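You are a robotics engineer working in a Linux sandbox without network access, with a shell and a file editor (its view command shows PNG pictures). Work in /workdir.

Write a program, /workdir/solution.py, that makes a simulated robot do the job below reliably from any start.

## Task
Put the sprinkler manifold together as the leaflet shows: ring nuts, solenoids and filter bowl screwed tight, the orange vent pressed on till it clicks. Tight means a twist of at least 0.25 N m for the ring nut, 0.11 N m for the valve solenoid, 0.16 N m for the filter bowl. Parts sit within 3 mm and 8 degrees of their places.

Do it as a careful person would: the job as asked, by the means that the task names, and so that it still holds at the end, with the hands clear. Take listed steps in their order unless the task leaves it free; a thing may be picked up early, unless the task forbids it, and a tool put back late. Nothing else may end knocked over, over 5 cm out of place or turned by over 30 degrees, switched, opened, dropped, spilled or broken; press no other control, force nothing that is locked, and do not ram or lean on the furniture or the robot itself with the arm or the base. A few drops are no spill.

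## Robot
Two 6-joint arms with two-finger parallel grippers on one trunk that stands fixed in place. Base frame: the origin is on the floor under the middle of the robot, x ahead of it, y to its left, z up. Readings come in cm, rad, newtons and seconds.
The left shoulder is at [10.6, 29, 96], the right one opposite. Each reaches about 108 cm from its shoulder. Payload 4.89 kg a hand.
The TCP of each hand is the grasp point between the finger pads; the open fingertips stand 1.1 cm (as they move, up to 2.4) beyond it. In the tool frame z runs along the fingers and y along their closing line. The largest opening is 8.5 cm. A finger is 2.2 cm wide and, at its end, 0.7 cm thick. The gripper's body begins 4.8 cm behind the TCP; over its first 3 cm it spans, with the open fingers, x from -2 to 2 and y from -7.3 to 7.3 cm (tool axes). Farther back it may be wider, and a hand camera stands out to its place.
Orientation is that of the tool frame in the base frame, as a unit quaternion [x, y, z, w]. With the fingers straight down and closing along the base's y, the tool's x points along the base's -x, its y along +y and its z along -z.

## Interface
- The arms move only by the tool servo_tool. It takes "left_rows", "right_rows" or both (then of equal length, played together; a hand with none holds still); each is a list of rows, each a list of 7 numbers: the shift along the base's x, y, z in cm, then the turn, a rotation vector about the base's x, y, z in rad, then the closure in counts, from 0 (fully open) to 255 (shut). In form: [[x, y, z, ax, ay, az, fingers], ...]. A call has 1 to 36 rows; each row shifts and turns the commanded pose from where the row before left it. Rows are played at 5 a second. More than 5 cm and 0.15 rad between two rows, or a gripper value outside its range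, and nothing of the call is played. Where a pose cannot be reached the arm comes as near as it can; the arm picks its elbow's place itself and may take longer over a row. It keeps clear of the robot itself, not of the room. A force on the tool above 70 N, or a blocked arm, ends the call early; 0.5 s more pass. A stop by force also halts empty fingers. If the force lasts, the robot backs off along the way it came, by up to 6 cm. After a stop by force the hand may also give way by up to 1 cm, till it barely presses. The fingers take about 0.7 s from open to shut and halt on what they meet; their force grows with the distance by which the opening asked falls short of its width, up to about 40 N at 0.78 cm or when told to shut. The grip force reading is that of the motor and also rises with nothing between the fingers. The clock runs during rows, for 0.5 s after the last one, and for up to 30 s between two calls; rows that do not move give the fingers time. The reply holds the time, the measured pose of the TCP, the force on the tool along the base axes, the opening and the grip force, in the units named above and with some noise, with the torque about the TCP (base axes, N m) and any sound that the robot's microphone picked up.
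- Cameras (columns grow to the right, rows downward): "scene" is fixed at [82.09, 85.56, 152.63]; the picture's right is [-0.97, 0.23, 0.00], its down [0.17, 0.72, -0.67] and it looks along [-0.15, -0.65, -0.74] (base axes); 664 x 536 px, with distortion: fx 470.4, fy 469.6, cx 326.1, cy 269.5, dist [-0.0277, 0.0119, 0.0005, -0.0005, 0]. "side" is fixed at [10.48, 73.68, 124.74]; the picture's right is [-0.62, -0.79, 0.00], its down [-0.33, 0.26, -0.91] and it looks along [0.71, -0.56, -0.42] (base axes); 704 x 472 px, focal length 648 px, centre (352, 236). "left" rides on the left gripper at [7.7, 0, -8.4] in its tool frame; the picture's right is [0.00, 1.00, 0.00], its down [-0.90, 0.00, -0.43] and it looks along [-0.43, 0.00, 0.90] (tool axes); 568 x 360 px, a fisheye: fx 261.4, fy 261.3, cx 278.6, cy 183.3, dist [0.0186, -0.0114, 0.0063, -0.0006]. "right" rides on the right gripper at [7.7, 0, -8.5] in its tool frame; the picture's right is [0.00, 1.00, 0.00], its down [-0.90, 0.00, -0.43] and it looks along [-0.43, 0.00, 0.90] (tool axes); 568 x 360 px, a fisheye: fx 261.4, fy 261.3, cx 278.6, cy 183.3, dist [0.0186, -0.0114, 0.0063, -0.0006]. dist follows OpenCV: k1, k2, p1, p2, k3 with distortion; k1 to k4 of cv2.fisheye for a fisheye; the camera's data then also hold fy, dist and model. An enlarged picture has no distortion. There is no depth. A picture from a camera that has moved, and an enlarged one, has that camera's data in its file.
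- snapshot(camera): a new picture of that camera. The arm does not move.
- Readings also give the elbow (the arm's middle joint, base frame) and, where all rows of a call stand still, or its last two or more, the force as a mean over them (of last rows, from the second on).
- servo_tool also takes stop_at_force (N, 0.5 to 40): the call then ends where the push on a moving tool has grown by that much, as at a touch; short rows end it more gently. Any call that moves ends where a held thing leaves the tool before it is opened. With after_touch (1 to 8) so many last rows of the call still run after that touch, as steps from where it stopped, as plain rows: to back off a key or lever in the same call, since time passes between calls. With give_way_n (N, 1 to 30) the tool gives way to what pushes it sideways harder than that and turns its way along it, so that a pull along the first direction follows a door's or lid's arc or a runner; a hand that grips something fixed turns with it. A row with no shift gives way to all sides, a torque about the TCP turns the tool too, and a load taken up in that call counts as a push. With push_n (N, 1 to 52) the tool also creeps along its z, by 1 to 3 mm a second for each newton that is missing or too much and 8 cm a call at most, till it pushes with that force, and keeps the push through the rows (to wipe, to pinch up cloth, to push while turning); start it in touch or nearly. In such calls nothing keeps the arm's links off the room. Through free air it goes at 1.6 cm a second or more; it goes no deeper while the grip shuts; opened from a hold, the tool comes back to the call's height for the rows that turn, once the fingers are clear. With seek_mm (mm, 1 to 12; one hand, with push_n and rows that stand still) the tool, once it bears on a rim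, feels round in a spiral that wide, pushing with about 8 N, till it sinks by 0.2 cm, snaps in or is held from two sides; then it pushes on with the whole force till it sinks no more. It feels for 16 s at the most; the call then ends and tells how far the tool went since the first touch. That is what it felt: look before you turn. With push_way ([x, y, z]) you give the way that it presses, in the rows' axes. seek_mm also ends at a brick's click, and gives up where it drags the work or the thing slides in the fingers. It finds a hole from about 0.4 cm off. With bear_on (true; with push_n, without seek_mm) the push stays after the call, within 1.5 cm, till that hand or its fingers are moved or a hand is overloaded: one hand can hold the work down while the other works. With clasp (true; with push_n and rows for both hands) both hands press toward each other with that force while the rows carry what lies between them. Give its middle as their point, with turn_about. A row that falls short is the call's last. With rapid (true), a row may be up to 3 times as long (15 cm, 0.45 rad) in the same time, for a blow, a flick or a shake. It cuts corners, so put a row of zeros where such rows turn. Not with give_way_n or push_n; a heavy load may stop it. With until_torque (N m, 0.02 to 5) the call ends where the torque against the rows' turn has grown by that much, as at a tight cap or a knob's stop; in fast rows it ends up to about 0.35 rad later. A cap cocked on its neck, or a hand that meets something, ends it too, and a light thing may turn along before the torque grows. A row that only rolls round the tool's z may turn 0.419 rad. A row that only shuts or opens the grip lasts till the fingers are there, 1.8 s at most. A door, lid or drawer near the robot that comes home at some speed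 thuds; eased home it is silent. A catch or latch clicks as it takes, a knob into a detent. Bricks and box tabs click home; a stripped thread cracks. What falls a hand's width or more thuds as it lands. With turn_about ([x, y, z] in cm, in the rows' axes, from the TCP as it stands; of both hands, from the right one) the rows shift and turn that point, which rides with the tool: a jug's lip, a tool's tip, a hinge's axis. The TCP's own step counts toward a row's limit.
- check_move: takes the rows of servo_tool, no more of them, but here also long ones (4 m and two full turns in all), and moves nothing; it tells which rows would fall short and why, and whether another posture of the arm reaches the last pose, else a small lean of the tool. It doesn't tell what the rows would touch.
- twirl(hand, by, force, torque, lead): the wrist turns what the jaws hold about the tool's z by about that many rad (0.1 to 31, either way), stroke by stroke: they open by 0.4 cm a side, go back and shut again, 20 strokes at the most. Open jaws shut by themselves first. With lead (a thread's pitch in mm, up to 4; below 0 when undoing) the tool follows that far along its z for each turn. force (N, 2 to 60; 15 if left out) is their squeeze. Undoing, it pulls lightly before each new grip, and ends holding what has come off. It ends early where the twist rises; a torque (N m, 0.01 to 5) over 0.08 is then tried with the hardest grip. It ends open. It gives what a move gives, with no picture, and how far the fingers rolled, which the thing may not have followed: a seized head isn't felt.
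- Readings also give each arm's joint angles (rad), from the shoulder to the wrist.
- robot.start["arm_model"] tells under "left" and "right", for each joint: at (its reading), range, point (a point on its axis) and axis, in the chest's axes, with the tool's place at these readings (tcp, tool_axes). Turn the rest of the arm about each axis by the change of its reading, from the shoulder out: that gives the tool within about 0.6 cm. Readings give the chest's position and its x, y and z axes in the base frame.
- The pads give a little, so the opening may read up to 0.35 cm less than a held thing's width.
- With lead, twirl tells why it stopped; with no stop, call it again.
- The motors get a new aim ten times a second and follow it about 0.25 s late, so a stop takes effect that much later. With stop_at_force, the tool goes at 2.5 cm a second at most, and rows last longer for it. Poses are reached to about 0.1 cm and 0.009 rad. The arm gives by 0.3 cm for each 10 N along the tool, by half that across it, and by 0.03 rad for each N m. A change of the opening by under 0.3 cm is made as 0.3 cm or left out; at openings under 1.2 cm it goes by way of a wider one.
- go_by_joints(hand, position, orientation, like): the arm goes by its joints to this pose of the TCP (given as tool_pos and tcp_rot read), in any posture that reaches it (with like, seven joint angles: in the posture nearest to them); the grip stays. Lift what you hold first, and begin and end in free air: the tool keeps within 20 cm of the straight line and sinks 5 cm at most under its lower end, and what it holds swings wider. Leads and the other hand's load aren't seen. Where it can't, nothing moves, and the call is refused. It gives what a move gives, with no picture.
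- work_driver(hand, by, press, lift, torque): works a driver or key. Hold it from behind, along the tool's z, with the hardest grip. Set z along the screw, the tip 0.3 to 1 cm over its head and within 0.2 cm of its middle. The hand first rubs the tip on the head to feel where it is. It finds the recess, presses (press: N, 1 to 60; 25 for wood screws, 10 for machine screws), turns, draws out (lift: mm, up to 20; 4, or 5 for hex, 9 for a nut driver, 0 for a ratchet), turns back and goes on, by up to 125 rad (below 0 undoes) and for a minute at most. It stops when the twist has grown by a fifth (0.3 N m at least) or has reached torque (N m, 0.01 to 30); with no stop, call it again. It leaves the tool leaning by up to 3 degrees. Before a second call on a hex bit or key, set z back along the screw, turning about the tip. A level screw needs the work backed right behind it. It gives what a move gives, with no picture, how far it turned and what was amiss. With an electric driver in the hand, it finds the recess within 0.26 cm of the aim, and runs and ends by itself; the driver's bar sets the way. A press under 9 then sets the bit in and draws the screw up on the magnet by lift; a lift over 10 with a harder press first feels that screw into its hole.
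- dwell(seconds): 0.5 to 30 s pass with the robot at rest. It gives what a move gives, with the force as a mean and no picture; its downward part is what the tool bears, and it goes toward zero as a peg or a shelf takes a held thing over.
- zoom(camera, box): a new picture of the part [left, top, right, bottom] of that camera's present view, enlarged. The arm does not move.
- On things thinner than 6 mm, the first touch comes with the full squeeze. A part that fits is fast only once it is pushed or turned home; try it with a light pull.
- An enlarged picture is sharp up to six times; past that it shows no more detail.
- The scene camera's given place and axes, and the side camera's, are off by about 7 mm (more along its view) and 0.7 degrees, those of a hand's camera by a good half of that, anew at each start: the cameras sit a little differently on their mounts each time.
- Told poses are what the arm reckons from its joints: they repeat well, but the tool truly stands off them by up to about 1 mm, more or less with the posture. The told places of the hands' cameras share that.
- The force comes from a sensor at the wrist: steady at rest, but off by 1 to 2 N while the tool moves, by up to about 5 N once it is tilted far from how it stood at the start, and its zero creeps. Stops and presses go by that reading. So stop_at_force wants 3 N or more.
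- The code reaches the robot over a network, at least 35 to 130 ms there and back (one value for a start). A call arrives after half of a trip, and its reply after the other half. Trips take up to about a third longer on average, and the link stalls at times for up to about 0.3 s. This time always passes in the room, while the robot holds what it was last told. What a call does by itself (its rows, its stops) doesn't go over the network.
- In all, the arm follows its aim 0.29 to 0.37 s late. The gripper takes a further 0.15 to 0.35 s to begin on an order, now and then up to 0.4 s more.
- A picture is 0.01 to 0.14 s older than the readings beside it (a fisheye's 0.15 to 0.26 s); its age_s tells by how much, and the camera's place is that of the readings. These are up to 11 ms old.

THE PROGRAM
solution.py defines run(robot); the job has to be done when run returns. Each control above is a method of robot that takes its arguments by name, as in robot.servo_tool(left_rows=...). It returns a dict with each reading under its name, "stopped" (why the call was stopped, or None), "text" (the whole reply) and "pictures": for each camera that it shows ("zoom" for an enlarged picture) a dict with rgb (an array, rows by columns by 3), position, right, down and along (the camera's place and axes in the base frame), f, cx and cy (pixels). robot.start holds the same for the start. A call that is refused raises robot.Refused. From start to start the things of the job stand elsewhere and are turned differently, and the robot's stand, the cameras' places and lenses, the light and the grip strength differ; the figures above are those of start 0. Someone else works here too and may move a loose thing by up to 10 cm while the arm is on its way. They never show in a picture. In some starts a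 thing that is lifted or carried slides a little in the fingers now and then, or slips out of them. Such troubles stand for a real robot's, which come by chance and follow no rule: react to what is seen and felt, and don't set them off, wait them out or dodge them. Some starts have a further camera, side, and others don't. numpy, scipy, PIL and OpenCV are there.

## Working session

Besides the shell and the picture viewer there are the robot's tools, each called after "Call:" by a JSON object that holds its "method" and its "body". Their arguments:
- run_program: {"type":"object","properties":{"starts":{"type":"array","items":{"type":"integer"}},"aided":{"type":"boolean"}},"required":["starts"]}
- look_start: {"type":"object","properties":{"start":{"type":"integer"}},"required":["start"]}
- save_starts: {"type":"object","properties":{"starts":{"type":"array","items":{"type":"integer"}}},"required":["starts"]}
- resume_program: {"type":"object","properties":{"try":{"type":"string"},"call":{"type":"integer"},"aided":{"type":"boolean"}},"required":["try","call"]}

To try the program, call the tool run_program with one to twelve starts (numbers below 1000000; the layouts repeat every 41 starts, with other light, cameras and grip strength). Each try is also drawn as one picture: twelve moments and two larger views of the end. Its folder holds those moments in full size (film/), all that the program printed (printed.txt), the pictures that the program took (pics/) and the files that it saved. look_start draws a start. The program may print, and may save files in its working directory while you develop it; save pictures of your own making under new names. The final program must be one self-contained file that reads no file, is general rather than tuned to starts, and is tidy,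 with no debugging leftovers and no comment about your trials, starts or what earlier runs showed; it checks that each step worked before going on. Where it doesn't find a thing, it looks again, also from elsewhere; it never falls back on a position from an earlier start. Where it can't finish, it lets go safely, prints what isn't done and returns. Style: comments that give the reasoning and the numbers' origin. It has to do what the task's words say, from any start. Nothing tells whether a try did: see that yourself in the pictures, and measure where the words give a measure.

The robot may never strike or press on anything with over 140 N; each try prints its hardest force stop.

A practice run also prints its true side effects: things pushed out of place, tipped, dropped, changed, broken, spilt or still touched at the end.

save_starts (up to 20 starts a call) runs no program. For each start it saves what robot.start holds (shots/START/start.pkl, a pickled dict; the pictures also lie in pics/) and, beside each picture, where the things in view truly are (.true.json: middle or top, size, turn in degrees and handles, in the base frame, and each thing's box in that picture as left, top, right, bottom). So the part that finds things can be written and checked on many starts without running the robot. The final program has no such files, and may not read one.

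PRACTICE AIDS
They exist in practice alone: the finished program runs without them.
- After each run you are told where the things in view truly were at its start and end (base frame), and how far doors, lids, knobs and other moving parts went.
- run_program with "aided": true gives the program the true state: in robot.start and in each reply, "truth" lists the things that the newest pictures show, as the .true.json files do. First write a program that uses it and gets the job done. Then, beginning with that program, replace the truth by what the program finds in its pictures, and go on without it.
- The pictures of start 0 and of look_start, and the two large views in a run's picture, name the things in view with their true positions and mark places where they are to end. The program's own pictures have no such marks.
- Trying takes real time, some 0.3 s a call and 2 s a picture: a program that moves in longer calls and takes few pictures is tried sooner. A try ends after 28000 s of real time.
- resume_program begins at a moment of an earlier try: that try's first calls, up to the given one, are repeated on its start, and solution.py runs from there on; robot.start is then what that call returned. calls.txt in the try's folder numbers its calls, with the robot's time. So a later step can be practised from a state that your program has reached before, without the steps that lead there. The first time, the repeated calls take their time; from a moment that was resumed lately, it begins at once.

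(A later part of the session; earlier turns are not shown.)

```bash
cd /workdir; cat src/c_bench.py
```

```text
# ---------------------------------------------------------------- the bench and what is on it

def disc(radius):
    size = 2 * round(radius / Bench.CELL) + 1
    return cv2.getStructuringElement(cv2.MORPH_ELLIPSE, (size, size))


class Bench:
    """What is known of the workplace, and a height map of it to keep the hands clear."""

    CELL = 0.2
    LOW, HIGH = np.array([36.0, -60.0]), np.array([126.0, 94.0])   # all that the arms reach of it
    BOARD, HOLDER = 1.2, 2.1   # heights of the parts boards, and of the pegs and rings on them

    def __init__(self):
        self.level = 74.0   # a workbench's height, till it is measured
        self.cells = np.dstack(np.meshgrid(*map(np.arange, self.LOW, self.HIGH, [self.CELL] * 2), indexing="ij"))
        self.fixed = np.full(self.cells.shape[:2], self.level + 12, np.float32)   # unseen, so keep high
        self.boards = np.zeros(self.fixed.shape, bool)
        self.bare = np.zeros(self.fixed.shape, bool)     # where the pictures show nothing but wood
        self.open = np.zeros(self.fixed.shape)   # how far it is to the leaflet, the rag or an edge
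        self.origin, self.yaw = None, 0.0                 # of the manifold
        self.leaflet = None                               # the middle of its foot, and its axes
        self.fitted = []                                  # (kind, seat) of what is on it
        self.loose = []
        self.update()

    def cell(self, points):
        index = ((points[..., :2] - self.LOW) / self.CELL + 0.5).clip(0, np.array(self.fixed.shape) - 1)
        index = index.astype(np.int32)
        return index[..., 0], index[..., 1]

    def on_manifold(self, points):
        return np.asarray(points) @ spin(self.yaw).T + self.origin

    def over_manifold(self, points, margin=0.0):
        local = (points[..., :2] - self.origin[:2]) @ spin(self.yaw)[:2, :2]
        return (np.abs(local) < BASE_SIZE[:2] / 2 + margin).all(-1)

    def seated(self, kind, seat, height):
        """Such a part upright on its seat, with its underside at this height."""
        return Part(kind, self.on_manifold([*seat, height + kind.height / 2]), UP)

    def manifold_solids(self):
        return MANIFOLD_BODY + [Lathe(kind.outline, (*seat, kind.home)) for kind, seat in self.fitted]

    def covers(self):
        """The manifold's solids in the base frame."""
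        return [Lathe(solid.outline, self.on_manifold(solid.at), spin(self.yaw) @ solid.axes[:, 2])
                for solid in self.manifold_solids()]

    @contextlib.contextmanager
    def without(self, part):
        """Leaves a part out of the height map for a while."""
        loose, self.loose = self.loose, [other for other in self.loose if other is not part]
        self.update()
        yield
        self.loose = loose
        self.update()

    def update(self):
        """Draws the height map anew, in three copies that make things wider by different margins."""
        heights = self.fixed.copy()
        if self.origin is not None:
            heights[self.over_manifold(self.cells)] = self.origin[2] + BASE_SIZE[2]
            skin = self.on_manifold(np.vstack([solid.skin for solid in self.manifold_solids()]))
            np.maximum.at(heights, self.cell(skin), skin[:, 2])
        self.bears = cv2.dilate(heights, disc(0.6))
        self.floor = cv2.erode(np.where(self.boards, self.BOARD, 0).astype(np.float32), disc(0.6)) + self.level
        for part in self.loose:
            np.maximum.at(heights, self.cell(part.skin), part.skin[:, 2])
        self.heights = heights
        self.near, self.roomy, self.wide = (cv2.dilate(heights, disc(margin)) for margin in (0.2, 0.8, 2.4))

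    def unrest(self, kind, middles, axes):
        """A penalty for poses that float or sink into the bench; small ones for the unusual."""
        points = carried(kind.hoops, middles, frame(axes))
        off = np.maximum(self.headroom(points, self.bears), -self.headroom(points, self.floor))
        return 0.4 * np.maximum(off - 0.15, 0) + 0.15 * (axes[:, 2] < -0.8) + 0.06 * (axes[:, 2] < 0.9995)

    def headroom(self, points, heights):
        """How far the lowest of each set of points is above the height map."""
        return (points[..., 2] - heights[self.cell(points)]).min(-1)

    def commonest_tone(self, views):
        """The tone of the bench's wood: it covers most of the plane that lies before the robot."""
        plane = np.array(list(itertools.product(np.arange(62, 100, 0.5), np.arange(-35, 65, 0.5), [self.level])))
        pixels = [view.pick(view.project(plane)) for view in views]
        samples = np.vstack([view.tones[pixel][view.clear[pixel]] for view, pixel in zip(views, pixels)])
        tone = np.median(samples, 0)
        for width in (0.1, 0.07, 0.05, 0.05):
            tone = np.median(samples[np.linalg.norm((samples - tone)[:, :2], axis=1) < width], 0)
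        return tone

    def pixels(self, view, height):
        """Where a picture shows each cell of a level plane."""
        return view.pick(view.project(np.dstack([self.cells, np.full(self.fixed.shape, height)])))

    def plan(self, views, colour, height):
        """A colour's match on a level plane, as a map; the mean of the views that show each cell."""
        total, count = 0, 0
        for view in views:
            pixels = self.pixels(view, height)
            total, count = total + view.match(colour)[pixels], count + view.clear[pixels]
        return np.float32(total / np.maximum(count, 1)), count > 0

    def find_manifold(self, views):
        """Tries every place and turn for the colours of its marks; returns how well they match."""
        terms = []
        for weight, (colour, marks) in zip((0.55, 0.15, 0.15, 0.15), MANIFOLD_MARKS.items()):
            for kind, seat in self.fitted:
                marks = marks[np.linalg.norm(marks[:, :2] - seat, axis=1) > kind.radius]
            terms.append((weight, marks, cv2.blur(self.plan(views, colour, self.level + marks[:, 2].mean())[0], (5, 5))))
        black = cv2.blur(np.maximum(terms[0][2], 0), (75, 75))[::4, ::4]
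        places = self.cells[::4, ::4][black > 0.04]
        best = -1.0
        for yaw in np.radians(np.arange(0, 360, 4)) if len(places) else []:
            scores = sum(weight * match[self.cell(places[:, None] + (marks @ spin(yaw).T)[:, :2])].mean(1)
                         for weight, marks, match in terms)
            if scores.max() > best:
                best, self.origin, self.yaw = scores.max(), np.r_[places[scores.argmax()], self.level], yaw
        return best

    def trim_manifold(self, views, covers=()):
        """The place and turn, within 1.6 cm and 6 degrees of the known ones, at which its edges fit best."""
        shifts = np.arange(-8, 9) * 0.2
        steps = np.array([(0, 0, 0, 0), *itertools.product(shifts, shifts, [0], np.radians(np.arange(-6, 7)))])
        poses = np.r_[self.origin, self.yaw] + steps
        return poses[edge_support(self.manifold_solids(), poses[:, :3], spin(poses[:, 3]), views, 0.5, covers).argmax()]

    def fit_manifold(self, views, covers=()):
        """Measures the manifold's pose anew; returns it, and the share of its edges that were met."""
        def pose(x, view):
            return x[:3], spin(x[3]), view.camera.error

        x, quality = fit_edges(self.manifold_solids(), pose, np.r_[self.origin, self.yaw], (0.5, 0.5, 0.05, 0.05),
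                               views, (0.3, 0.2, 0.12, 0.08), 0.25, covers, self.trim_manifold(views, covers))
        return x[:3], x[3], quality

    def map_fixtures(self, views):
        """Enters the bench's front edge, the boards with their holders, and the larger clutter."""
        def without_specks(mask, radius):
            return cv2.morphologyEx(np.uint8(mask), cv2.MORPH_OPEN, disc(radius))

        wood, seen = self.plan(views, "wood", self.level)
        self.fixed[:] = self.level
        brown = self.plan(views, "board", self.level + self.BOARD)[0]
        boards = self.find_boards(brown)
        pale = without_specks(self.plan(views, "wood", self.level + self.HOLDER)[0] > 0, 0.2)
        holders = cv2.morphologyEx(pale & cv2.erode(boards, disc(2)), cv2.MORPH_CLOSE, disc(1))
        self.boards = boards > 0
        self.bare = without_specks(np.where(self.boards, brown, wood) <= 0, 0.6) == 0
        self.fixed[self.boards] += self.BOARD
        self.fixed[holders > 0] = self.level + self.HOLDER

        # No part is 7 cm across, so any larger patch that is not wood is clutter. Its height is
        # not seen; a heap that rises 2 in 1 from its outline covers the rag, which is 14 cm high.
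        clutter = without_specks((wood <= 0) & (boards == 0) & ~self.over_manifold(self.cells, 0.5), 3.5)
        clutter[:, :20] = clutter[:, -20:] = clutter[-60:] = 1
        clutter = cv2.morphologyEx(clutter, cv2.MORPH_CLOSE, disc(3))
        front = np.argmax((wood > 0).sum(1) > 0.5 * np.maximum(seen.sum(1), 100))
        clutter[:front] = 1
        self.open = cv2.distanceTransform(1 - clutter, cv2.DIST_L2, 5) * self.CELL
        clutter[:front] = 0
        self.fixed += np.minimum(2 * self.CELL * cv2.distanceTransform(clutter, cv2.DIST_L2, 5), 15)
        self.fixed[:max(front - round(2 / self.CELL), 0)] = 0

        foot, axes = self.leaflet
        behind, along = np.moveaxis((self.cells - foot[:2]) @ axes[:2, :2], -1, 0)
        slope = ((behind + 0.7) / np.tan(LEAFLET_LEAN)).clip(0, LEAFLET_SIZE[1])
        under = (slope > 0) & (np.abs(along) < LEAFLET_SIZE[0] / 2 + 1.5)
        self.fixed[under] = self.level + slope[under]
        self.open[under] = 0

    def find_boards(self, brown):
        """A map of the two parts boards: rectangles with brown just inside and none just outside."""
        def outline(margin):
            corners = np.array([(1, 1), (1, -1), (-1, -1), (-1, 1)]) * (np.array(BOARD_SIZE) / 2 + margin)
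            return np.linspace(corners, np.roll(corners, 1, 0), 16, endpoint=False).reshape(-1, 2)

        boards, filled = np.zeros(brown.shape, np.uint8), cv2.blur(brown, (110, 110))
        shifts = np.array(list(itertools.product(np.arange(-3, 3.1, self.CELL), repeat=2)))
        for _ in range(2):
            peak = np.unravel_index(filled.argmax(), filled.shape)
            if filled[peak] < 0:
                break
            places, best = self.cells[peak] + shifts[:, None], -np.inf
            for axes in spin(np.radians(np.arange(-30, 31)))[:, :2, :2]:
                scores = sum(-np.sign(margin) * brown[self.cell(places + outline(margin) @ axes.T)].mean(1)
                             for margin in (-0.6, -0.15, 0.15, 0.6))
                if scores.max() > best:
                    best, corners = scores.max(), places[scores.argmax()] + outline(0)[:4] @ axes.T
            cv2.fillConvexPoly(boards, np.c_[self.cell(corners)[::-1]], 1)
            cv2.circle(filled, peak[::-1], 110, -1, -1)
        return boards

    def find_leaflet(self, views):
        """Finds the leaflet's foot: a straight line with paper behind it, and wood before and beside it."""
        wood, paper = (cv2.blur(self.plan(views, colour, self.level)[0], (3, 3)) for colour in ("wood", "grey"))
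        half = LEAFLET_SIZE[0] / 2
        sheet = np.array(list(itertools.product((0.3, 0.6, 1.5, 3), np.linspace(0.5 - half, half - 0.5, 15))))
        around = np.array(list(itertools.product((-0.4, -1.2), np.linspace(-half, half, 15)))
                          + list(itertools.product((0, 0.5, 1), (-half - 2, -half - 1, half + 1, half + 2))))
        places = self.cells[::2, ::5][self.cells[::2, 0, 0] > self.origin[0] + 8, 30:-30].reshape(-1, 1, 2)
        best = -np.inf
        for axes in spin(np.radians(np.arange(-36, 37, 1.5))):
            scores = (wood[self.cell(places + around @ axes[:2, :2].T)].mean(1)
                      + paper[self.cell(places + sheet @ axes[:2, :2].T)].mean(1))
            if scores.max() > best:
                best, self.leaflet = scores.max(), (np.r_[places[scores.argmax(), 0], self.level], axes)

    def hide_leaflet(self, view):
        """Its pictures of the parts must not be taken for parts."""
        foot, axes = self.leaflet
        half, top = LEAFLET_SIZE[0] / 2 + 1, LEAFLET_SIZE[1] * turn([0, LEAFLET_LEAN, 0])[:, 2]
        grid = [share * top + [-0.4, side, 0] for share in np.linspace(0, 1, 5) for side in (-half, 0, half)]
        view.hide(np.array(grid) @ axes.T + foot)

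    def find_parts(self, views, kinds, random):
        """Enters the loose parts that wide pictures show beside the manifold, the surest first.

        Large kinds go first, lest a piece of one be taken for a small part.
        """
        found = []
        for kind in sorted(kinds, key=lambda kind: -kind.area):
            area = (self.open > 0.8) & ~self.over_manifold(self.cells)
            for part in (part for match, part in found if match > 1):
                area[self.cell(part.skin)] = False
            heights = np.arange(1, kind.height + self.BOARD, 1.4)
            found += self.sightings(kind, views, kind.paint[0][1], heights, area, random)
        # Where two readings take up the same room, the one that explains more stands.
        kept = []
        for match, part in sorted(found, key=lambda entry: -entry[0] * entry[1].kind.area ** 0.3):
            if not self.over_manifold(part.middle) and not any(overlap(part, other) for _, other in kept):
                kept.append((match, part))
        self.loose = [part for _, part in sorted(kept, key=lambda entry: -entry[0])]
        self.update()

    def strays(self, kind, views, random):
        """Guesses at a part that has fallen onto the manifold, which has many of the parts' colours."""
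        colour = next(colour for _, colour in kind.paint if colour != "black")
        found = self.sightings(kind, views, colour, np.arange(3, 9, 1.4), self.over_manifold(self.cells, 0.5), random)
        fitted = [self.seated(other, seat, other.home) for other, seat in self.fitted if other is kind]
        return [part for _, part in sorted(found, key=lambda entry: -entry[0])
                if not any(overlap(part, other) for other in fitted)][:3]

    def sightings(self, kind, views, colour, heights, area, random):
        """(match, part) for the few places where all pictures agree on a small patch of this colour."""
        size, found = np.sqrt(kind.area) / self.CELL, []
        patches = [self.plan(views, colour, self.level + height)[0].clip(0, 1) * area for height in heights]
        responses = [cv2.GaussianBlur(patch, (0, 0), 0.3 * size) - cv2.GaussianBlur(patch, (0, 0), 0.9 * size)
                     for patch in patches]
        response, layer = np.max(responses, 0) * area, np.argmax(responses, 0)
        for _ in range(len(kind.seats) + 4):
            peak = np.unravel_index(response.argmax(), response.shape)
            near = np.r_[self.cells[peak], self.level + (heights[layer[peak]] + heights[0] + 1) / 2]
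            showing = [view for view in views if view.clear[view.pick(view.project(near))]]
            if response[peak] > 0.05 and showing:
                part = search_colours(kind, showing, near, ALL_WAYS, 1.2, 0.45, self.unrest, random)[0]
                part, edges = fit_part(part, showing)
                match = edges + colour_quality(part, showing)   # 1 to 1.6 for most parts, 0.5 for a dark one
                if match > 0.45 and edges > 0.3 and self.open[self.cell(part.middle)] > 0.8:
                    found.append((match, part))
            cv2.circle(response, peak[::-1], int(0.9 * size), 0, -1)
        return found

    def spots(self, radius):
        """Level, bare places for a thing of this radius, and a cost that falls with the room round them."""
        steps = cv2.morphologyEx(self.heights, cv2.MORPH_GRADIENT, disc(self.CELL)) > 0.3
        level = self.bare & ~steps & ~self.over_manifold(self.cells, 0.5)
        room = cv2.distanceTransform(np.uint8(level), cv2.DIST_L2, 5) * self.CELL - radius
        costs = 1.5 / room.clip(0.1, 4) + 0.12 * (13 - self.open).clip(0)
        good = ((room > 0.6) & (self.open > 5))[::5, ::5]
        return np.dstack([self.cells, self.heights])[::5, ::5][good], costs[::5, ::5][good]


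def overlap(a, b):
    """Whether a good share of one part lies within the other's outer bounds."""
    def share(a, b):
        local = (a.skin[::7] - b.middle) @ frame(b.axis)
        return np.mean((np.hypot(local[:, 0], local[:, 1]) < b.kind.radius + 0.2)
                       & (np.abs(local[:, 2]) < b.kind.height / 2 + 0.2))

    return np.linalg.norm(a.middle - b.middle) < 7 and max(share(a, b), share(b, a)) > 0.3
```

```bash
cd /workdir; cat src/d_arm.py
```

```text
# ---------------------------------------------------------------- the arms

FINGERS_DOWN = np.diag([-1.0, 1.0, -1.0])   # with the camera on the robot's side
JOINTS = [0, 1, 3, 4, 5, 6]                 # the third of the seven readings is no joint
APPROACH = 4.0   # the last stretch to a grasp, and the first away from it, runs along the fingers
SPARE = 1.1      # how much wider than the part the fingers are on that stretch


def hand_axes(yaw, pitch):
    """Fingers down, turned by `yaw`; a pitch below 0 swings them away from the camera's side."""
    return spin(yaw) @ FINGERS_DOWN @ turn(np.multiply.outer(pitch, [0, 1.0, 0]))


class Arm:
    """One arm with its gripper and camera. The right one is the left one's mirror image."""

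    def __init__(self, robot, side, bench):
        self.robot, self.side, self.bench = robot, side, bench
        self.reply = robot.start
        self.camera = Camera(robot.start["pictures"][side], self.reading("tool_pos"), self.axes)
        self.closure = 0
        self.load, self.width = None, 0.0   # the held part, in the tool frame, and its width at the pads
        self.clicked = False
        self.aim = self.at, self.axes

        model = robot.start["arm_model"][side]
        points, axes, self.limits = (np.array(model[key])[JOINTS] for key in ("point", "axis", "range"))
        chest = np.array(robot.start["chest axes"])
        self.base = robot.start["chest position"] + points[0] @ chest
        self.own_axes = chest.T * [1, np.sign(points[0, 1]), 1]
        self.upper, self.fore = np.linalg.norm(np.cross(np.diff(points[1:4], axis=0), axes[1]), axis=1)
        self.offset = abs((points[5] - points[0]) @ axes[1])
        self.link = abs((points[5] - points[4]) @ axes[4])
        self.hand = abs((model["tcp"] - points[4]) @ axes[5])

    def reading(self, name):
        return np.array(self.reply[f"{self.side}_{name}"], float)

    @property
    def at(self):
        return self.reading("tool_pos") + self.axes @ self.camera.tool_error

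    @property
    def axes(self):
        return Rotation.from_quat(self.reading("tcp_rot")).as_matrix()

    @property
    def gap(self):
        return float(self.reading("finger_gap"))

    @property
    def joints(self):
        return self.reading("joint angles")[JOINTS]

    # ---- kinematics, in the posture with the elbow up

    def solve(self, at, axes):
        """Joint angles for poses of the TCP; NaN where one is out of reach or near a joint's end."""
        x, z = axes[..., 0] @ self.own_axes, axes[..., 2] @ self.own_axes
        wrist = (at - self.base) @ self.own_axes - self.hand * z
        with np.errstate(invalid="ignore"):
            heading = (np.arctan2(wrist[..., 1], wrist[..., 0])
                       + np.arcsin(self.offset / np.hypot(wrist[..., 0], wrist[..., 1]).clip(self.offset)))
            out, across = np.moveaxis(spin(heading), -1, 0)[:2]
            link = unit(np.cross(z, across))
            end = wrist - self.link * link
            ahead, high = dot(end, out), end[..., 2]
            elbow = np.arccos((ahead ** 2 + high ** 2 - self.upper ** 2 - self.fore ** 2)
                              / (2 * self.upper * self.fore))
            shoulder = np.arctan2(ahead, high) - np.arctan2(self.fore * np.sin(elbow),
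                                                            self.upper + self.fore * np.cos(elbow))
            joints = np.stack([-heading, shoulder, elbow, shoulder + elbow + np.arctan2(link[..., 2], dot(link, out)),
                               np.pi / 2 + np.arcsin(dot(z, across)),
                               np.arctan2(dot(np.cross(link, x), z), -dot(link, x))], -1)
        good = ((joints > self.limits[:, 0] + 0.07) & (joints < self.limits[:, 1] - 0.07)).all(-1)
        good &= np.abs(dot(z, across)) < 0.88   # beyond, two wrist axes line up and whip round
        return np.where(good[..., None], joints, np.nan)

    def forward(self, joints):
        """The TCP's place and axes, and the middles of the bulky wrist joints."""
        out, across = np.moveaxis(spin(-joints[..., 0]), -1, 0)[:2]
        shoulder, elbow, pitch, swing, roll = np.moveaxis(joints[..., None], -2, 0)[1:]
        slope = shoulder + elbow
        end = (self.upper * (np.sin(shoulder) * out + np.cos(shoulder) * UP)
               + self.fore * (np.sin(slope) * out + np.cos(slope) * UP))
        link = np.cos(slope - pitch) * out - np.sin(slope - pitch) * UP
        z = np.sin(swing) * np.cross(across, link) - np.cos(swing) * across
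        x = np.sin(roll) * np.cross(z, link) - np.cos(roll) * link
        wrist = end - self.offset * across + self.link * link
        points = np.stack([wrist + self.hand * z, end, wrist - self.link * link, wrist], -2)
        points = points @ self.own_axes.T + self.base
        x, z = x @ self.own_axes.T, z @ self.own_axes.T
        return points[..., 0, :], np.stack([x, np.cross(z, x), z], -1), points[..., 1:, :]

    def wrist_is_clear(self, joints):
        """Whether balls of 7 cm round the wrist joints stay off the bench and its things."""
        shell = np.r_[[-7 * UP], 5 * circle(6) - 5 * UP]
        points = self.forward(joints)[2][..., None, :] + shell
        return self.bench.headroom(points, self.bench.wide).min(-1) > 0

    def strain(self, at, axes):
        """A cost for poses: more toward full stretch and the roll's ends, endless in impossible ones."""
        joints = self.solve(at, axes) if len(at) else np.zeros((0, 6))
        good = ~np.isnan(joints[:, 0])
        if good.any():
            good[good] = self.wrist_is_clear(joints[good])
        return np.where(good, 2 * np.maximum(0, 0.45 - joints[:, 2]) + 0.03 * joints[:, 5] ** 2, np.inf)

    # ---- moving

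    def call(self, control, **arguments):
        try:
            self.reply = getattr(self.robot, control)(**arguments)
        except self.robot.Refused as refusal:
            raise Setback(f"the robot refused: {refusal}") from refusal
        self.aim = self.at, self.axes
        self.clicked |= "heard: snap" in self.reply["text"]
        return self.reply["stopped"]

    def play(self, places, axes, still=0, **options):
        """Goes through these poses; returns why it was stopped, if it was."""
        places, axes = np.r_[[self.aim[0]], places], np.r_[[self.aim[1]], axes]
        shifts = np.diff(places - axes @ self.camera.tool_error, axis=0)
        rows = np.r_[np.c_[shifts, turn_between(axes[:-1], axes[1:])], np.zeros((still, 6))]
        rows = [row + [self.closure] for row in rows.tolist()]
        for first in range(0, len(rows), 36):
            stopped = self.call("servo_tool", **{f"{self.side}_rows": rows[first:first + 36]}, **options)
            if stopped:
                return stopped
        # Rows add to the commanded pose, round which the arm settles within about 1 mm. Going
        # on from the readings alone would add that scatter to the next move.
        miss, twist = self.at - places[-1], turn_between(axes[-1], self.axes)
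        if np.linalg.norm(miss) < 0.25 and np.linalg.norm(twist) < 0.02:
            self.aim = places[-1] + 0.3 * miss, turn(0.3 * twist) @ axes[-1]
        return None

    def glide(self, at, axes=None, step=3.0, still=0, **options):
        """Moves the TCP along a straight line."""
        start, start_axes = self.aim
        twist = np.zeros(3) if axes is None else turn_between(start_axes, axes)
        count = int(max(np.linalg.norm(at - start) / step, np.linalg.norm(twist) / 0.12)) + 1
        shares = np.arange(1, count + 1)[:, None] / count
        return self.play(start + shares * (at - start), turn(shares * twist) @ start_axes, still, **options)

    def swing(self, start, goal):
        """Poses along a straight way in joint angles, within the limits of 5 cm and 0.15 rad a row."""
        for count in itertools.count(max(1, int(np.abs(goal - start).max() / 0.15))):
            joints = np.linspace(start, goal, count + 1)
            at, axes, _ = self.forward(joints)
            if (np.linalg.norm(np.diff(at, axis=0), axis=1).max() < 4.3
                    and np.linalg.norm(turn_between(axes[:-1], axes[1:]), axis=1).max() < 0.135):
                return joints, at, axes

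    def raised(self, at, axes, height):
        """A place at least this high over `at`, drawn toward the shoulder as far as reach demands."""
        inward = unit((self.base - at) * [1, 1, 0])
        places = np.r_[at[:2], max(at[2], height)] + np.arange(0, 30, 0.5)[:, None] * inward
        joints = self.solve(places, np.broadcast_to(axes, (len(places), 3, 3)))
        first = np.argmax(~np.isnan(joints[:, 0]))
        return places[first], joints[first]

    def travel(self, at, axes, still=0):
        """Goes up, across and down to a pose, no higher than need be: a part that slips falls less."""
        outline = np.vstack(hand_points(round(self.gap, 1)))
        if self.load:
            outline = np.r_[outline, self.load.skin[::9]]
        # Parts may have been moved unseen, so a longer way passes over the tallest of them anywhere.
        far = np.linalg.norm((at - self.at)[:2]) > 6
        lowest = self.bench.level + self.bench.BOARD + BOWL.height + 0.5 if far else 0
        for height in np.arange(min(self.at[2], at[2]), 118, 1.5):
            (leave, start), (arrive, goal) = self.raised(*self.aim, height), self.raised(at, axes, height)
            start = self.joints if np.isnan(start[0]) else start
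            if np.isnan(goal[0]):
                continue
            joints, places, turns = self.swing(start, goal)
            swept = carried(outline, places, turns)
            if (self.bench.headroom(swept, self.bench.wide).min() > 1.5 and swept[..., 2].min() > lowest
                    and self.wrist_is_clear(joints).all()):
                break
        else:
            raise Setback("no free way for the arm")
        if height > self.aim[0][2] + 0.3:
            self.expect_free(self.glide(leave))
        # The model is a few mm off the readings; both ends are bent onto the poses that are meant.
        shares = np.linspace(0, 1, len(places))[:, None]
        places = places + (1 - shares) * (self.aim[0] - places[0]) + shares * (arrive - places[-1])
        turns = turn((1 - shares) * turn_between(turns[0], self.aim[1])) @ turns
        there = np.linalg.norm(arrive - at) < 0.01
        self.expect_free(self.play(places[1:], turns[1:], still * there))
        if not there:
            stopped = self.glide(at, axes, 0.6, still, stop_at_force=10)
            if stopped:
                self.glide(arrive)
            self.expect_free(stopped)

    def expect_free(self, stopped):
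        if self.load and self.gap < 0.3:
            self.load = None
            raise Setback("the part slipped out of the fingers")
        if stopped:
            raise Setback(f"the {self.side} arm was stopped: {stopped}")

    def grip(self, gap):
        """Sets the opening; 0 squeezes with full force."""
        closure = int(np.clip(255 * (1 - gap / WIDEST), 0, 255))
        if closure != self.closure or abs(self.gap - gap) > 0.3:
            self.closure = closure
            self.glide(self.aim[0], still=1)

    def squeeze(self):
        self.grip(0)
        if abs(self.gap - self.width) > 0.4:
            self.let_go()
            raise Setback("the fingers did not close on what they were meant to")

    def let_go(self, spare=SPARE):
        """Opens a little, and draws back along the fingers."""
        self.grip(self.width + spare)
        self.load = None
        self.glide(self.aim[0] - APPROACH * self.axes[:, 2], step=0.8)

    def lower(self, distance):
        """Goes down till the held part touches. At 0.6 cm a second the late stop adds some 6 N."""
        self.glide(self.aim[0] - distance * UP, step=0.12, stop_at_force=4)
        self.expect_free(None)

    def twist(self, readings):
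        """The mean torque about the vertical, at rest; one reading is 0.03 N m uncertain."""
        values = [self.reading("moment")[2]]
        while len(values) < readings:
            self.call("dwell", seconds=0.5)
            values.append(self.reading("moment")[2])
        return np.mean(values)

    def park(self):
        """Waits high up before its own shoulder, out of the other arm's way and sight."""
        place = self.base + self.own_axes @ [46, 2, 12]
        if np.linalg.norm(self.at - place) > 2:
            self.travel(place, FINGERS_DOWN)

    # ---- looking

    def zoom(self, box):
        picture = self.robot.zoom(camera=self.side, box=[int(round(edge)) for edge in box])["pictures"]["zoom"]
        return View(picture, self.camera)

    def look(self, point, radius):
        """An enlarged picture of a ball round `point`. The lens maps angles evenly to pixels."""
        camera = self.camera
        local = ((point - self.at) @ self.axes - camera.at) @ camera.axes
        centre = unit(local[:2]) * angle_between(local, UP) * camera.focal + camera.centre
        half = min(camera.focal * np.arctan(radius / np.linalg.norm(local)), 160)
        centre = centre.clip(half, camera.size - half)
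        return self.zoom(np.r_[centre - half, centre + half]).hide_hand(self.gap)

    def measure_load(self):
        """Sees how the part lies in the fingers, in which it may slide; returns the picture."""
        view = self.look(self.load.carried(self.at, self.axes).middle, self.load.kind.size + 1.5)
        part, match = fit_held(self.load, view, min(1, self.gap / self.width))
        if match > 0.3:   # 0.5 to 0.9 where it fits
            self.load = part
        return view

    def viewpoints(self, point, distance, yaws, pitches, aside=0.0, above=0.2):
        """Poses that show `point` so many rad off the picture's middle, and their cost."""
        axes = hand_axes(yaws, pitches)
        sight = self.camera.axes @ unit([np.tan(aside), -np.tan(above), 1])
        at = point - dot(axes, (self.camera.at + np.multiply.outer(distance, sight))[..., None, :])
        room = self.bench.headroom(carried(np.vstack(hand_points(WIDEST)), at, axes), self.bench.wide)
        return at, axes, self.strain(at, axes) + np.where(room > 1.5, 0, np.inf)

    def visit(self, at, axes, point, radius):
        # A picture is up to 0.26 s old and the arm 0.37 s late, hence the rows that stand still.
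        self.travel(at, axes, still=3)
        return self.look(point, radius)

    def heading(self, point):
        return np.arctan2(point[..., 1] - self.base[1], point[..., 0] - self.base[0])

    def look_closely(self, point, radius, turned=0.0):
        """Three pictures, about 35 degrees apart, from a hand turned by about `turned`."""
        self.grip(WIDEST)
        turns, pitches = np.array(list(itertools.product(np.arange(-2.4, 2.5, 0.4), (0, -0.2, -0.4, -0.6, -0.8)))).T
        for distance in (22, 27, 33):
            sets = [self.viewpoints(point, distance, self.heading(point) + turns, pitches, *offsets)
                    for offsets in ((-0.3, 0.0), (0.3, 0.0), (0.0, 0.42))]
            costs = sum(cost for _, _, cost in sets) + np.abs(turns - turned) - 2 * pitches
            best = costs.argmin()
            if np.isfinite(costs[best]):
                return [self.visit(at[best], axes[best], point, radius) for at, axes, _ in sets]
        raise Setback("no place to look from")

    def look_round(self, point, radius):
        """Up to six pictures with the hand turned and tilted in ways as different as reach allows."""
        turns, pitches, distances = np.array(list(itertools.product(
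            np.arange(-2.1, 2.2, 0.35), (0.3, 0, -0.3, -0.6, -0.8), (24, 30)))).T
        at, axes, costs = self.viewpoints(point, distances, self.heading(point) + turns, pitches)
        at, axes, turns = (values[np.isfinite(costs)] for values in (at, axes, turns))
        chosen = [np.abs(turns).argmin()]
        while len(chosen) < min(6, len(at)):
            apart = [np.linalg.norm(axes - axes[i], axis=1) @ [1, 1, 2.5] for i in chosen]
            chosen.append(np.min(apart, 0).argmax())
        return [self.visit(at[i], axes[i], point, radius) for i in sorted(chosen, key=lambda i: turns[i])]

    def survey(self, shift=0.0):
        """Wide pictures of this arm's half of the bench, from 40 cm above it."""
        self.grip(WIDEST)
        places = {"left": [(84, 62), (72, 48), (82, 34), (72, 18)], "right": [(80, -26), (70, -12), (72, 4)]}
        views = []
        for x, y in places[self.side]:
            at = self.raised(np.array([x - abs(shift), y + shift, 0]), FINGERS_DOWN, self.bench.level + 31)[0]
            self.travel(at, FINGERS_DOWN, still=3)
            views.append(self.zoom([self.camera.centre[0] - 160, 0, self.camera.centre[0] + 160, 320]))
        if self.camera.wood is None:
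            self.camera.align_to_pads(views)
            self.camera.wood = self.bench.commonest_tone(views)
        return [view.hide_hand(WIDEST) for view in views]
```

```bash
cd /workdir; cat src/e_grasp.py
```

```text
# ---------------------------------------------------------------- choosing grasps

SEAT_SPARE = 0.6   # the fingers open by no more than this on a seat: so they fit into a valve's cup
TURNS = np.radians(np.arange(0, 360, 15))


@dataclass
class Grasp:
    arm: Arm
    at: np.ndarray
    axes: np.ndarray
    width: float
    held: Part       # in the tool frame
    for_seat: bool   # or else the part is to be set down in a better way first


def held_part(kind, height, width, depth, aside=0.0, lean=0.0):
    """A part in the tool frame, gripped at this height of its own, `depth` behind the fingertips."""
    axis = np.array([np.sin(lean), 0, -np.cos(lean)])
    return Part(kind, [aside, 0, fingertip(width) - depth] + (kind.height / 2 - height) * axis, axis)


@functools.cache
def ways_to_hold(kind):
    """(cost, width, part in the tool frame) for each grip in which only the pads meet the part."""
    ways = []
    for depth, aside in itertools.product((1.2, 0.8, 0.45), (0, -0.55, 0.55)):
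        cost = 0.6 * (1.2 - depth) + 0.4 * abs(aside)
        for (rank, (height, width)), lean in itertools.product(enumerate(kind.holds), TURNS):
            held = held_part(kind, height, width, depth, aside, lean)
            x, y, z = held.skin[::3].T
            if not ((np.abs(x) < 1.25) & (np.abs(y) > width / 2 + 0.15) & (z < fingertip(width) + 0.15)).any():
                ways.append((cost + 0.3 * rank, width, held))
        # By its ends it cannot be stood up, but it can be got out of a corner.
        for sign in (-1, 1):
            ways.append((cost, kind.height, Part(kind, np.array([aside, 0, fingertip(kind.height) - depth]),
                                                 np.array([0.0, sign, 0]))))
    return ways


def hand_poses(held, goal):
    """Poses of the hand that bring a held part to `goal`, one for each turn about its axis."""
    axes = frame(goal.axis, UP + [1e-3, 0, 0]) @ spin(TURNS) @ frame(held.axis, np.cross([1e-3, 1, 0], held.axis)).T
    return goal.middle - axes @ held.middle, axes


def hindrance(arm, at, axes, width, spare=SPARE, shelter=None):
    """A cost for gripping or letting go in these poses, from reach and from the room for the hand.

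    `shelter` is a held part that goes into a cup: what is within its radius can follow it there.
    """
    bench, costs = arm.bench, np.full(len(at), np.inf)
    good = np.flatnonzero(axes[:, 2, 2] < -0.2)   # flatter than that, the wrist would meet the bench
    back = at - APPROACH * axes[..., 2]
    costs[good] = 0.3 * (1 + axes[good, 2, 2])
    for place in (at, back, at + 3 * UP):
        costs[good] += arm.strain(place[good], axes[good]) / 3
        good = np.flatnonzero(np.isfinite(costs))
    gap = min(round(width + spare, 1), WIDEST)
    points = [own + (fingertip(width) - fingertip(gap)) * np.float32(UP) for own in hand_points(gap)]
    if shelter:
        off_axis = np.linalg.norm(np.cross(points[0] - shelter.middle, shelter.axis), axis=1)
        points[0] = points[0][off_axis > shelter.kind.radius + 0.1]
    for some in np.array_split(good, len(good) // 400 + 1):
        tips, rest = (carried(own, np.float32(at[some]), np.float32(axes[some])) for own in points)
        way = np.float32(back[some] - at[some])[:, None]
        room = np.min([bench.headroom(tips + share * way, bench.near) for share in (0, 0.4, 1)]
                      + [bench.headroom(rest + share * way, bench.roomy) - 0.4 for share in (0, 1)], 0)
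        costs[some] += (np.where(room > 0.06, 2.5 * (0.35 - room).clip(0), np.inf)
                        + 0.6 * (0.1 - bench.headroom(tips, bench.roomy)).clip(0, 1)
                        + 0.2 * (0.8 - bench.headroom(rest, bench.wide)).clip(0, 2))
    return costs


def seat_poses(arm, held, width, seat):
    """Poses that hold a part home on its seat, and their cost."""
    at, axes = hand_poses(held, arm.bench.seated(held.kind, seat, held.kind.home))
    above = at + (held.kind.rim + 2 - held.kind.home) * UP
    return at, axes, hindrance(arm, at, axes, width, SEAT_SPARE, held) + arm.strain(above, axes)


def settling(kind, tilt):
    """A cost for letting a part go with its axis this far from upright."""
    tipping = np.arctan2(kind.outline[1][0], kind.height / 2)
    if tilt < 0.75 * tipping:
        return 0 if tilt < 0.1 else 1.5 + tilt
    lies_still = kind.height > 2 * kind.radius and abs(tilt - np.pi / 2) < 0.15
    return 3 if lies_still else 5 + tilt


def setting_down(arm, held, width, spots, costs, limit=np.inf):
    """The cheapest pose, below `limit`, in which to set a held part down on one of these spots.

    Where the grip does not let it be stood up, it is laid down with its top toward the arm, so
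    that the next grip can come from that end. Returns the cost and the pose.
    """
    lean, best = np.arctan2(held.axis[0], -held.axis[2]), (limit, None, None)
    pitches = np.r_[lean + np.radians([0, -90, 90]), np.radians(np.arange(-75, 76, 15))]
    tilts = angle_between(hand_axes(0 * pitches, pitches) @ held.axis, UP)
    for own, pitch in sorted((settling(held.kind, tilt), pitch) for tilt, pitch in zip(tilts, pitches)):
        if own + costs.min(initial=np.inf) >= best[0]:
            break
        axes = hand_axes(TURNS, pitch + 0 * TURNS) if own else hand_poses(held, Part(held.kind, UP, UP))[1]
        # Where the fingertips would touch first, the part has to drop the rest of the way.
        hang = (held.skin @ axes[0, 2]).min()
        drop = max(0, hang + 0.15 - (hand_points(width)[0] @ axes[0, 2]).min())
        at = (spots[:, None] + (drop - hang) * UP - axes @ held.middle * [1, 1, 0]).reshape(-1, 3)
        axes = np.tile(axes, (len(spots), 1, 1))
        total = own + 3 * bool(drop) + 3 * drop + hindrance(arm, at, axes, width) + np.repeat(costs, len(TURNS))
        total += bool(own) * 0.6 * (1 + dot(axes @ held.axis, unit((at - arm.base) * [1, 1, 0])))
        if total.min() < best[0]:
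            best = total.min(), at[total.argmin()], axes[total.argmin()]
    return best


def grasps(arm, part, ways, shake):
    """For each way to hold a part that works, the cheapest pose: (cost, way, at, axes), cheapest first."""
    found = []
    for axis in [part.axis, -part.axis][:1 + part.kind.either_way_up]:
        for width in {way[1] for way in ways}:
            alike = [way for way in ways if way[1] == width]
            at, axes = map(np.array, zip(*[hand_poses(way[2], Part(part.kind, part.middle, axis)) for way in alike]))
            costs = hindrance(arm, at.reshape(-1, 3), axes.reshape(-1, 3, 3), width).reshape(len(alike), -1)
            costs += shake(costs.shape)
            found += [(way[0] + cost.min(), way, places[cost.argmin()], turns[cost.argmin()])
                      for way, cost, places, turns in zip(alike, costs, at, axes) if np.isfinite(cost.min())]
    return sorted(found, key=lambda entry: entry[0])
```

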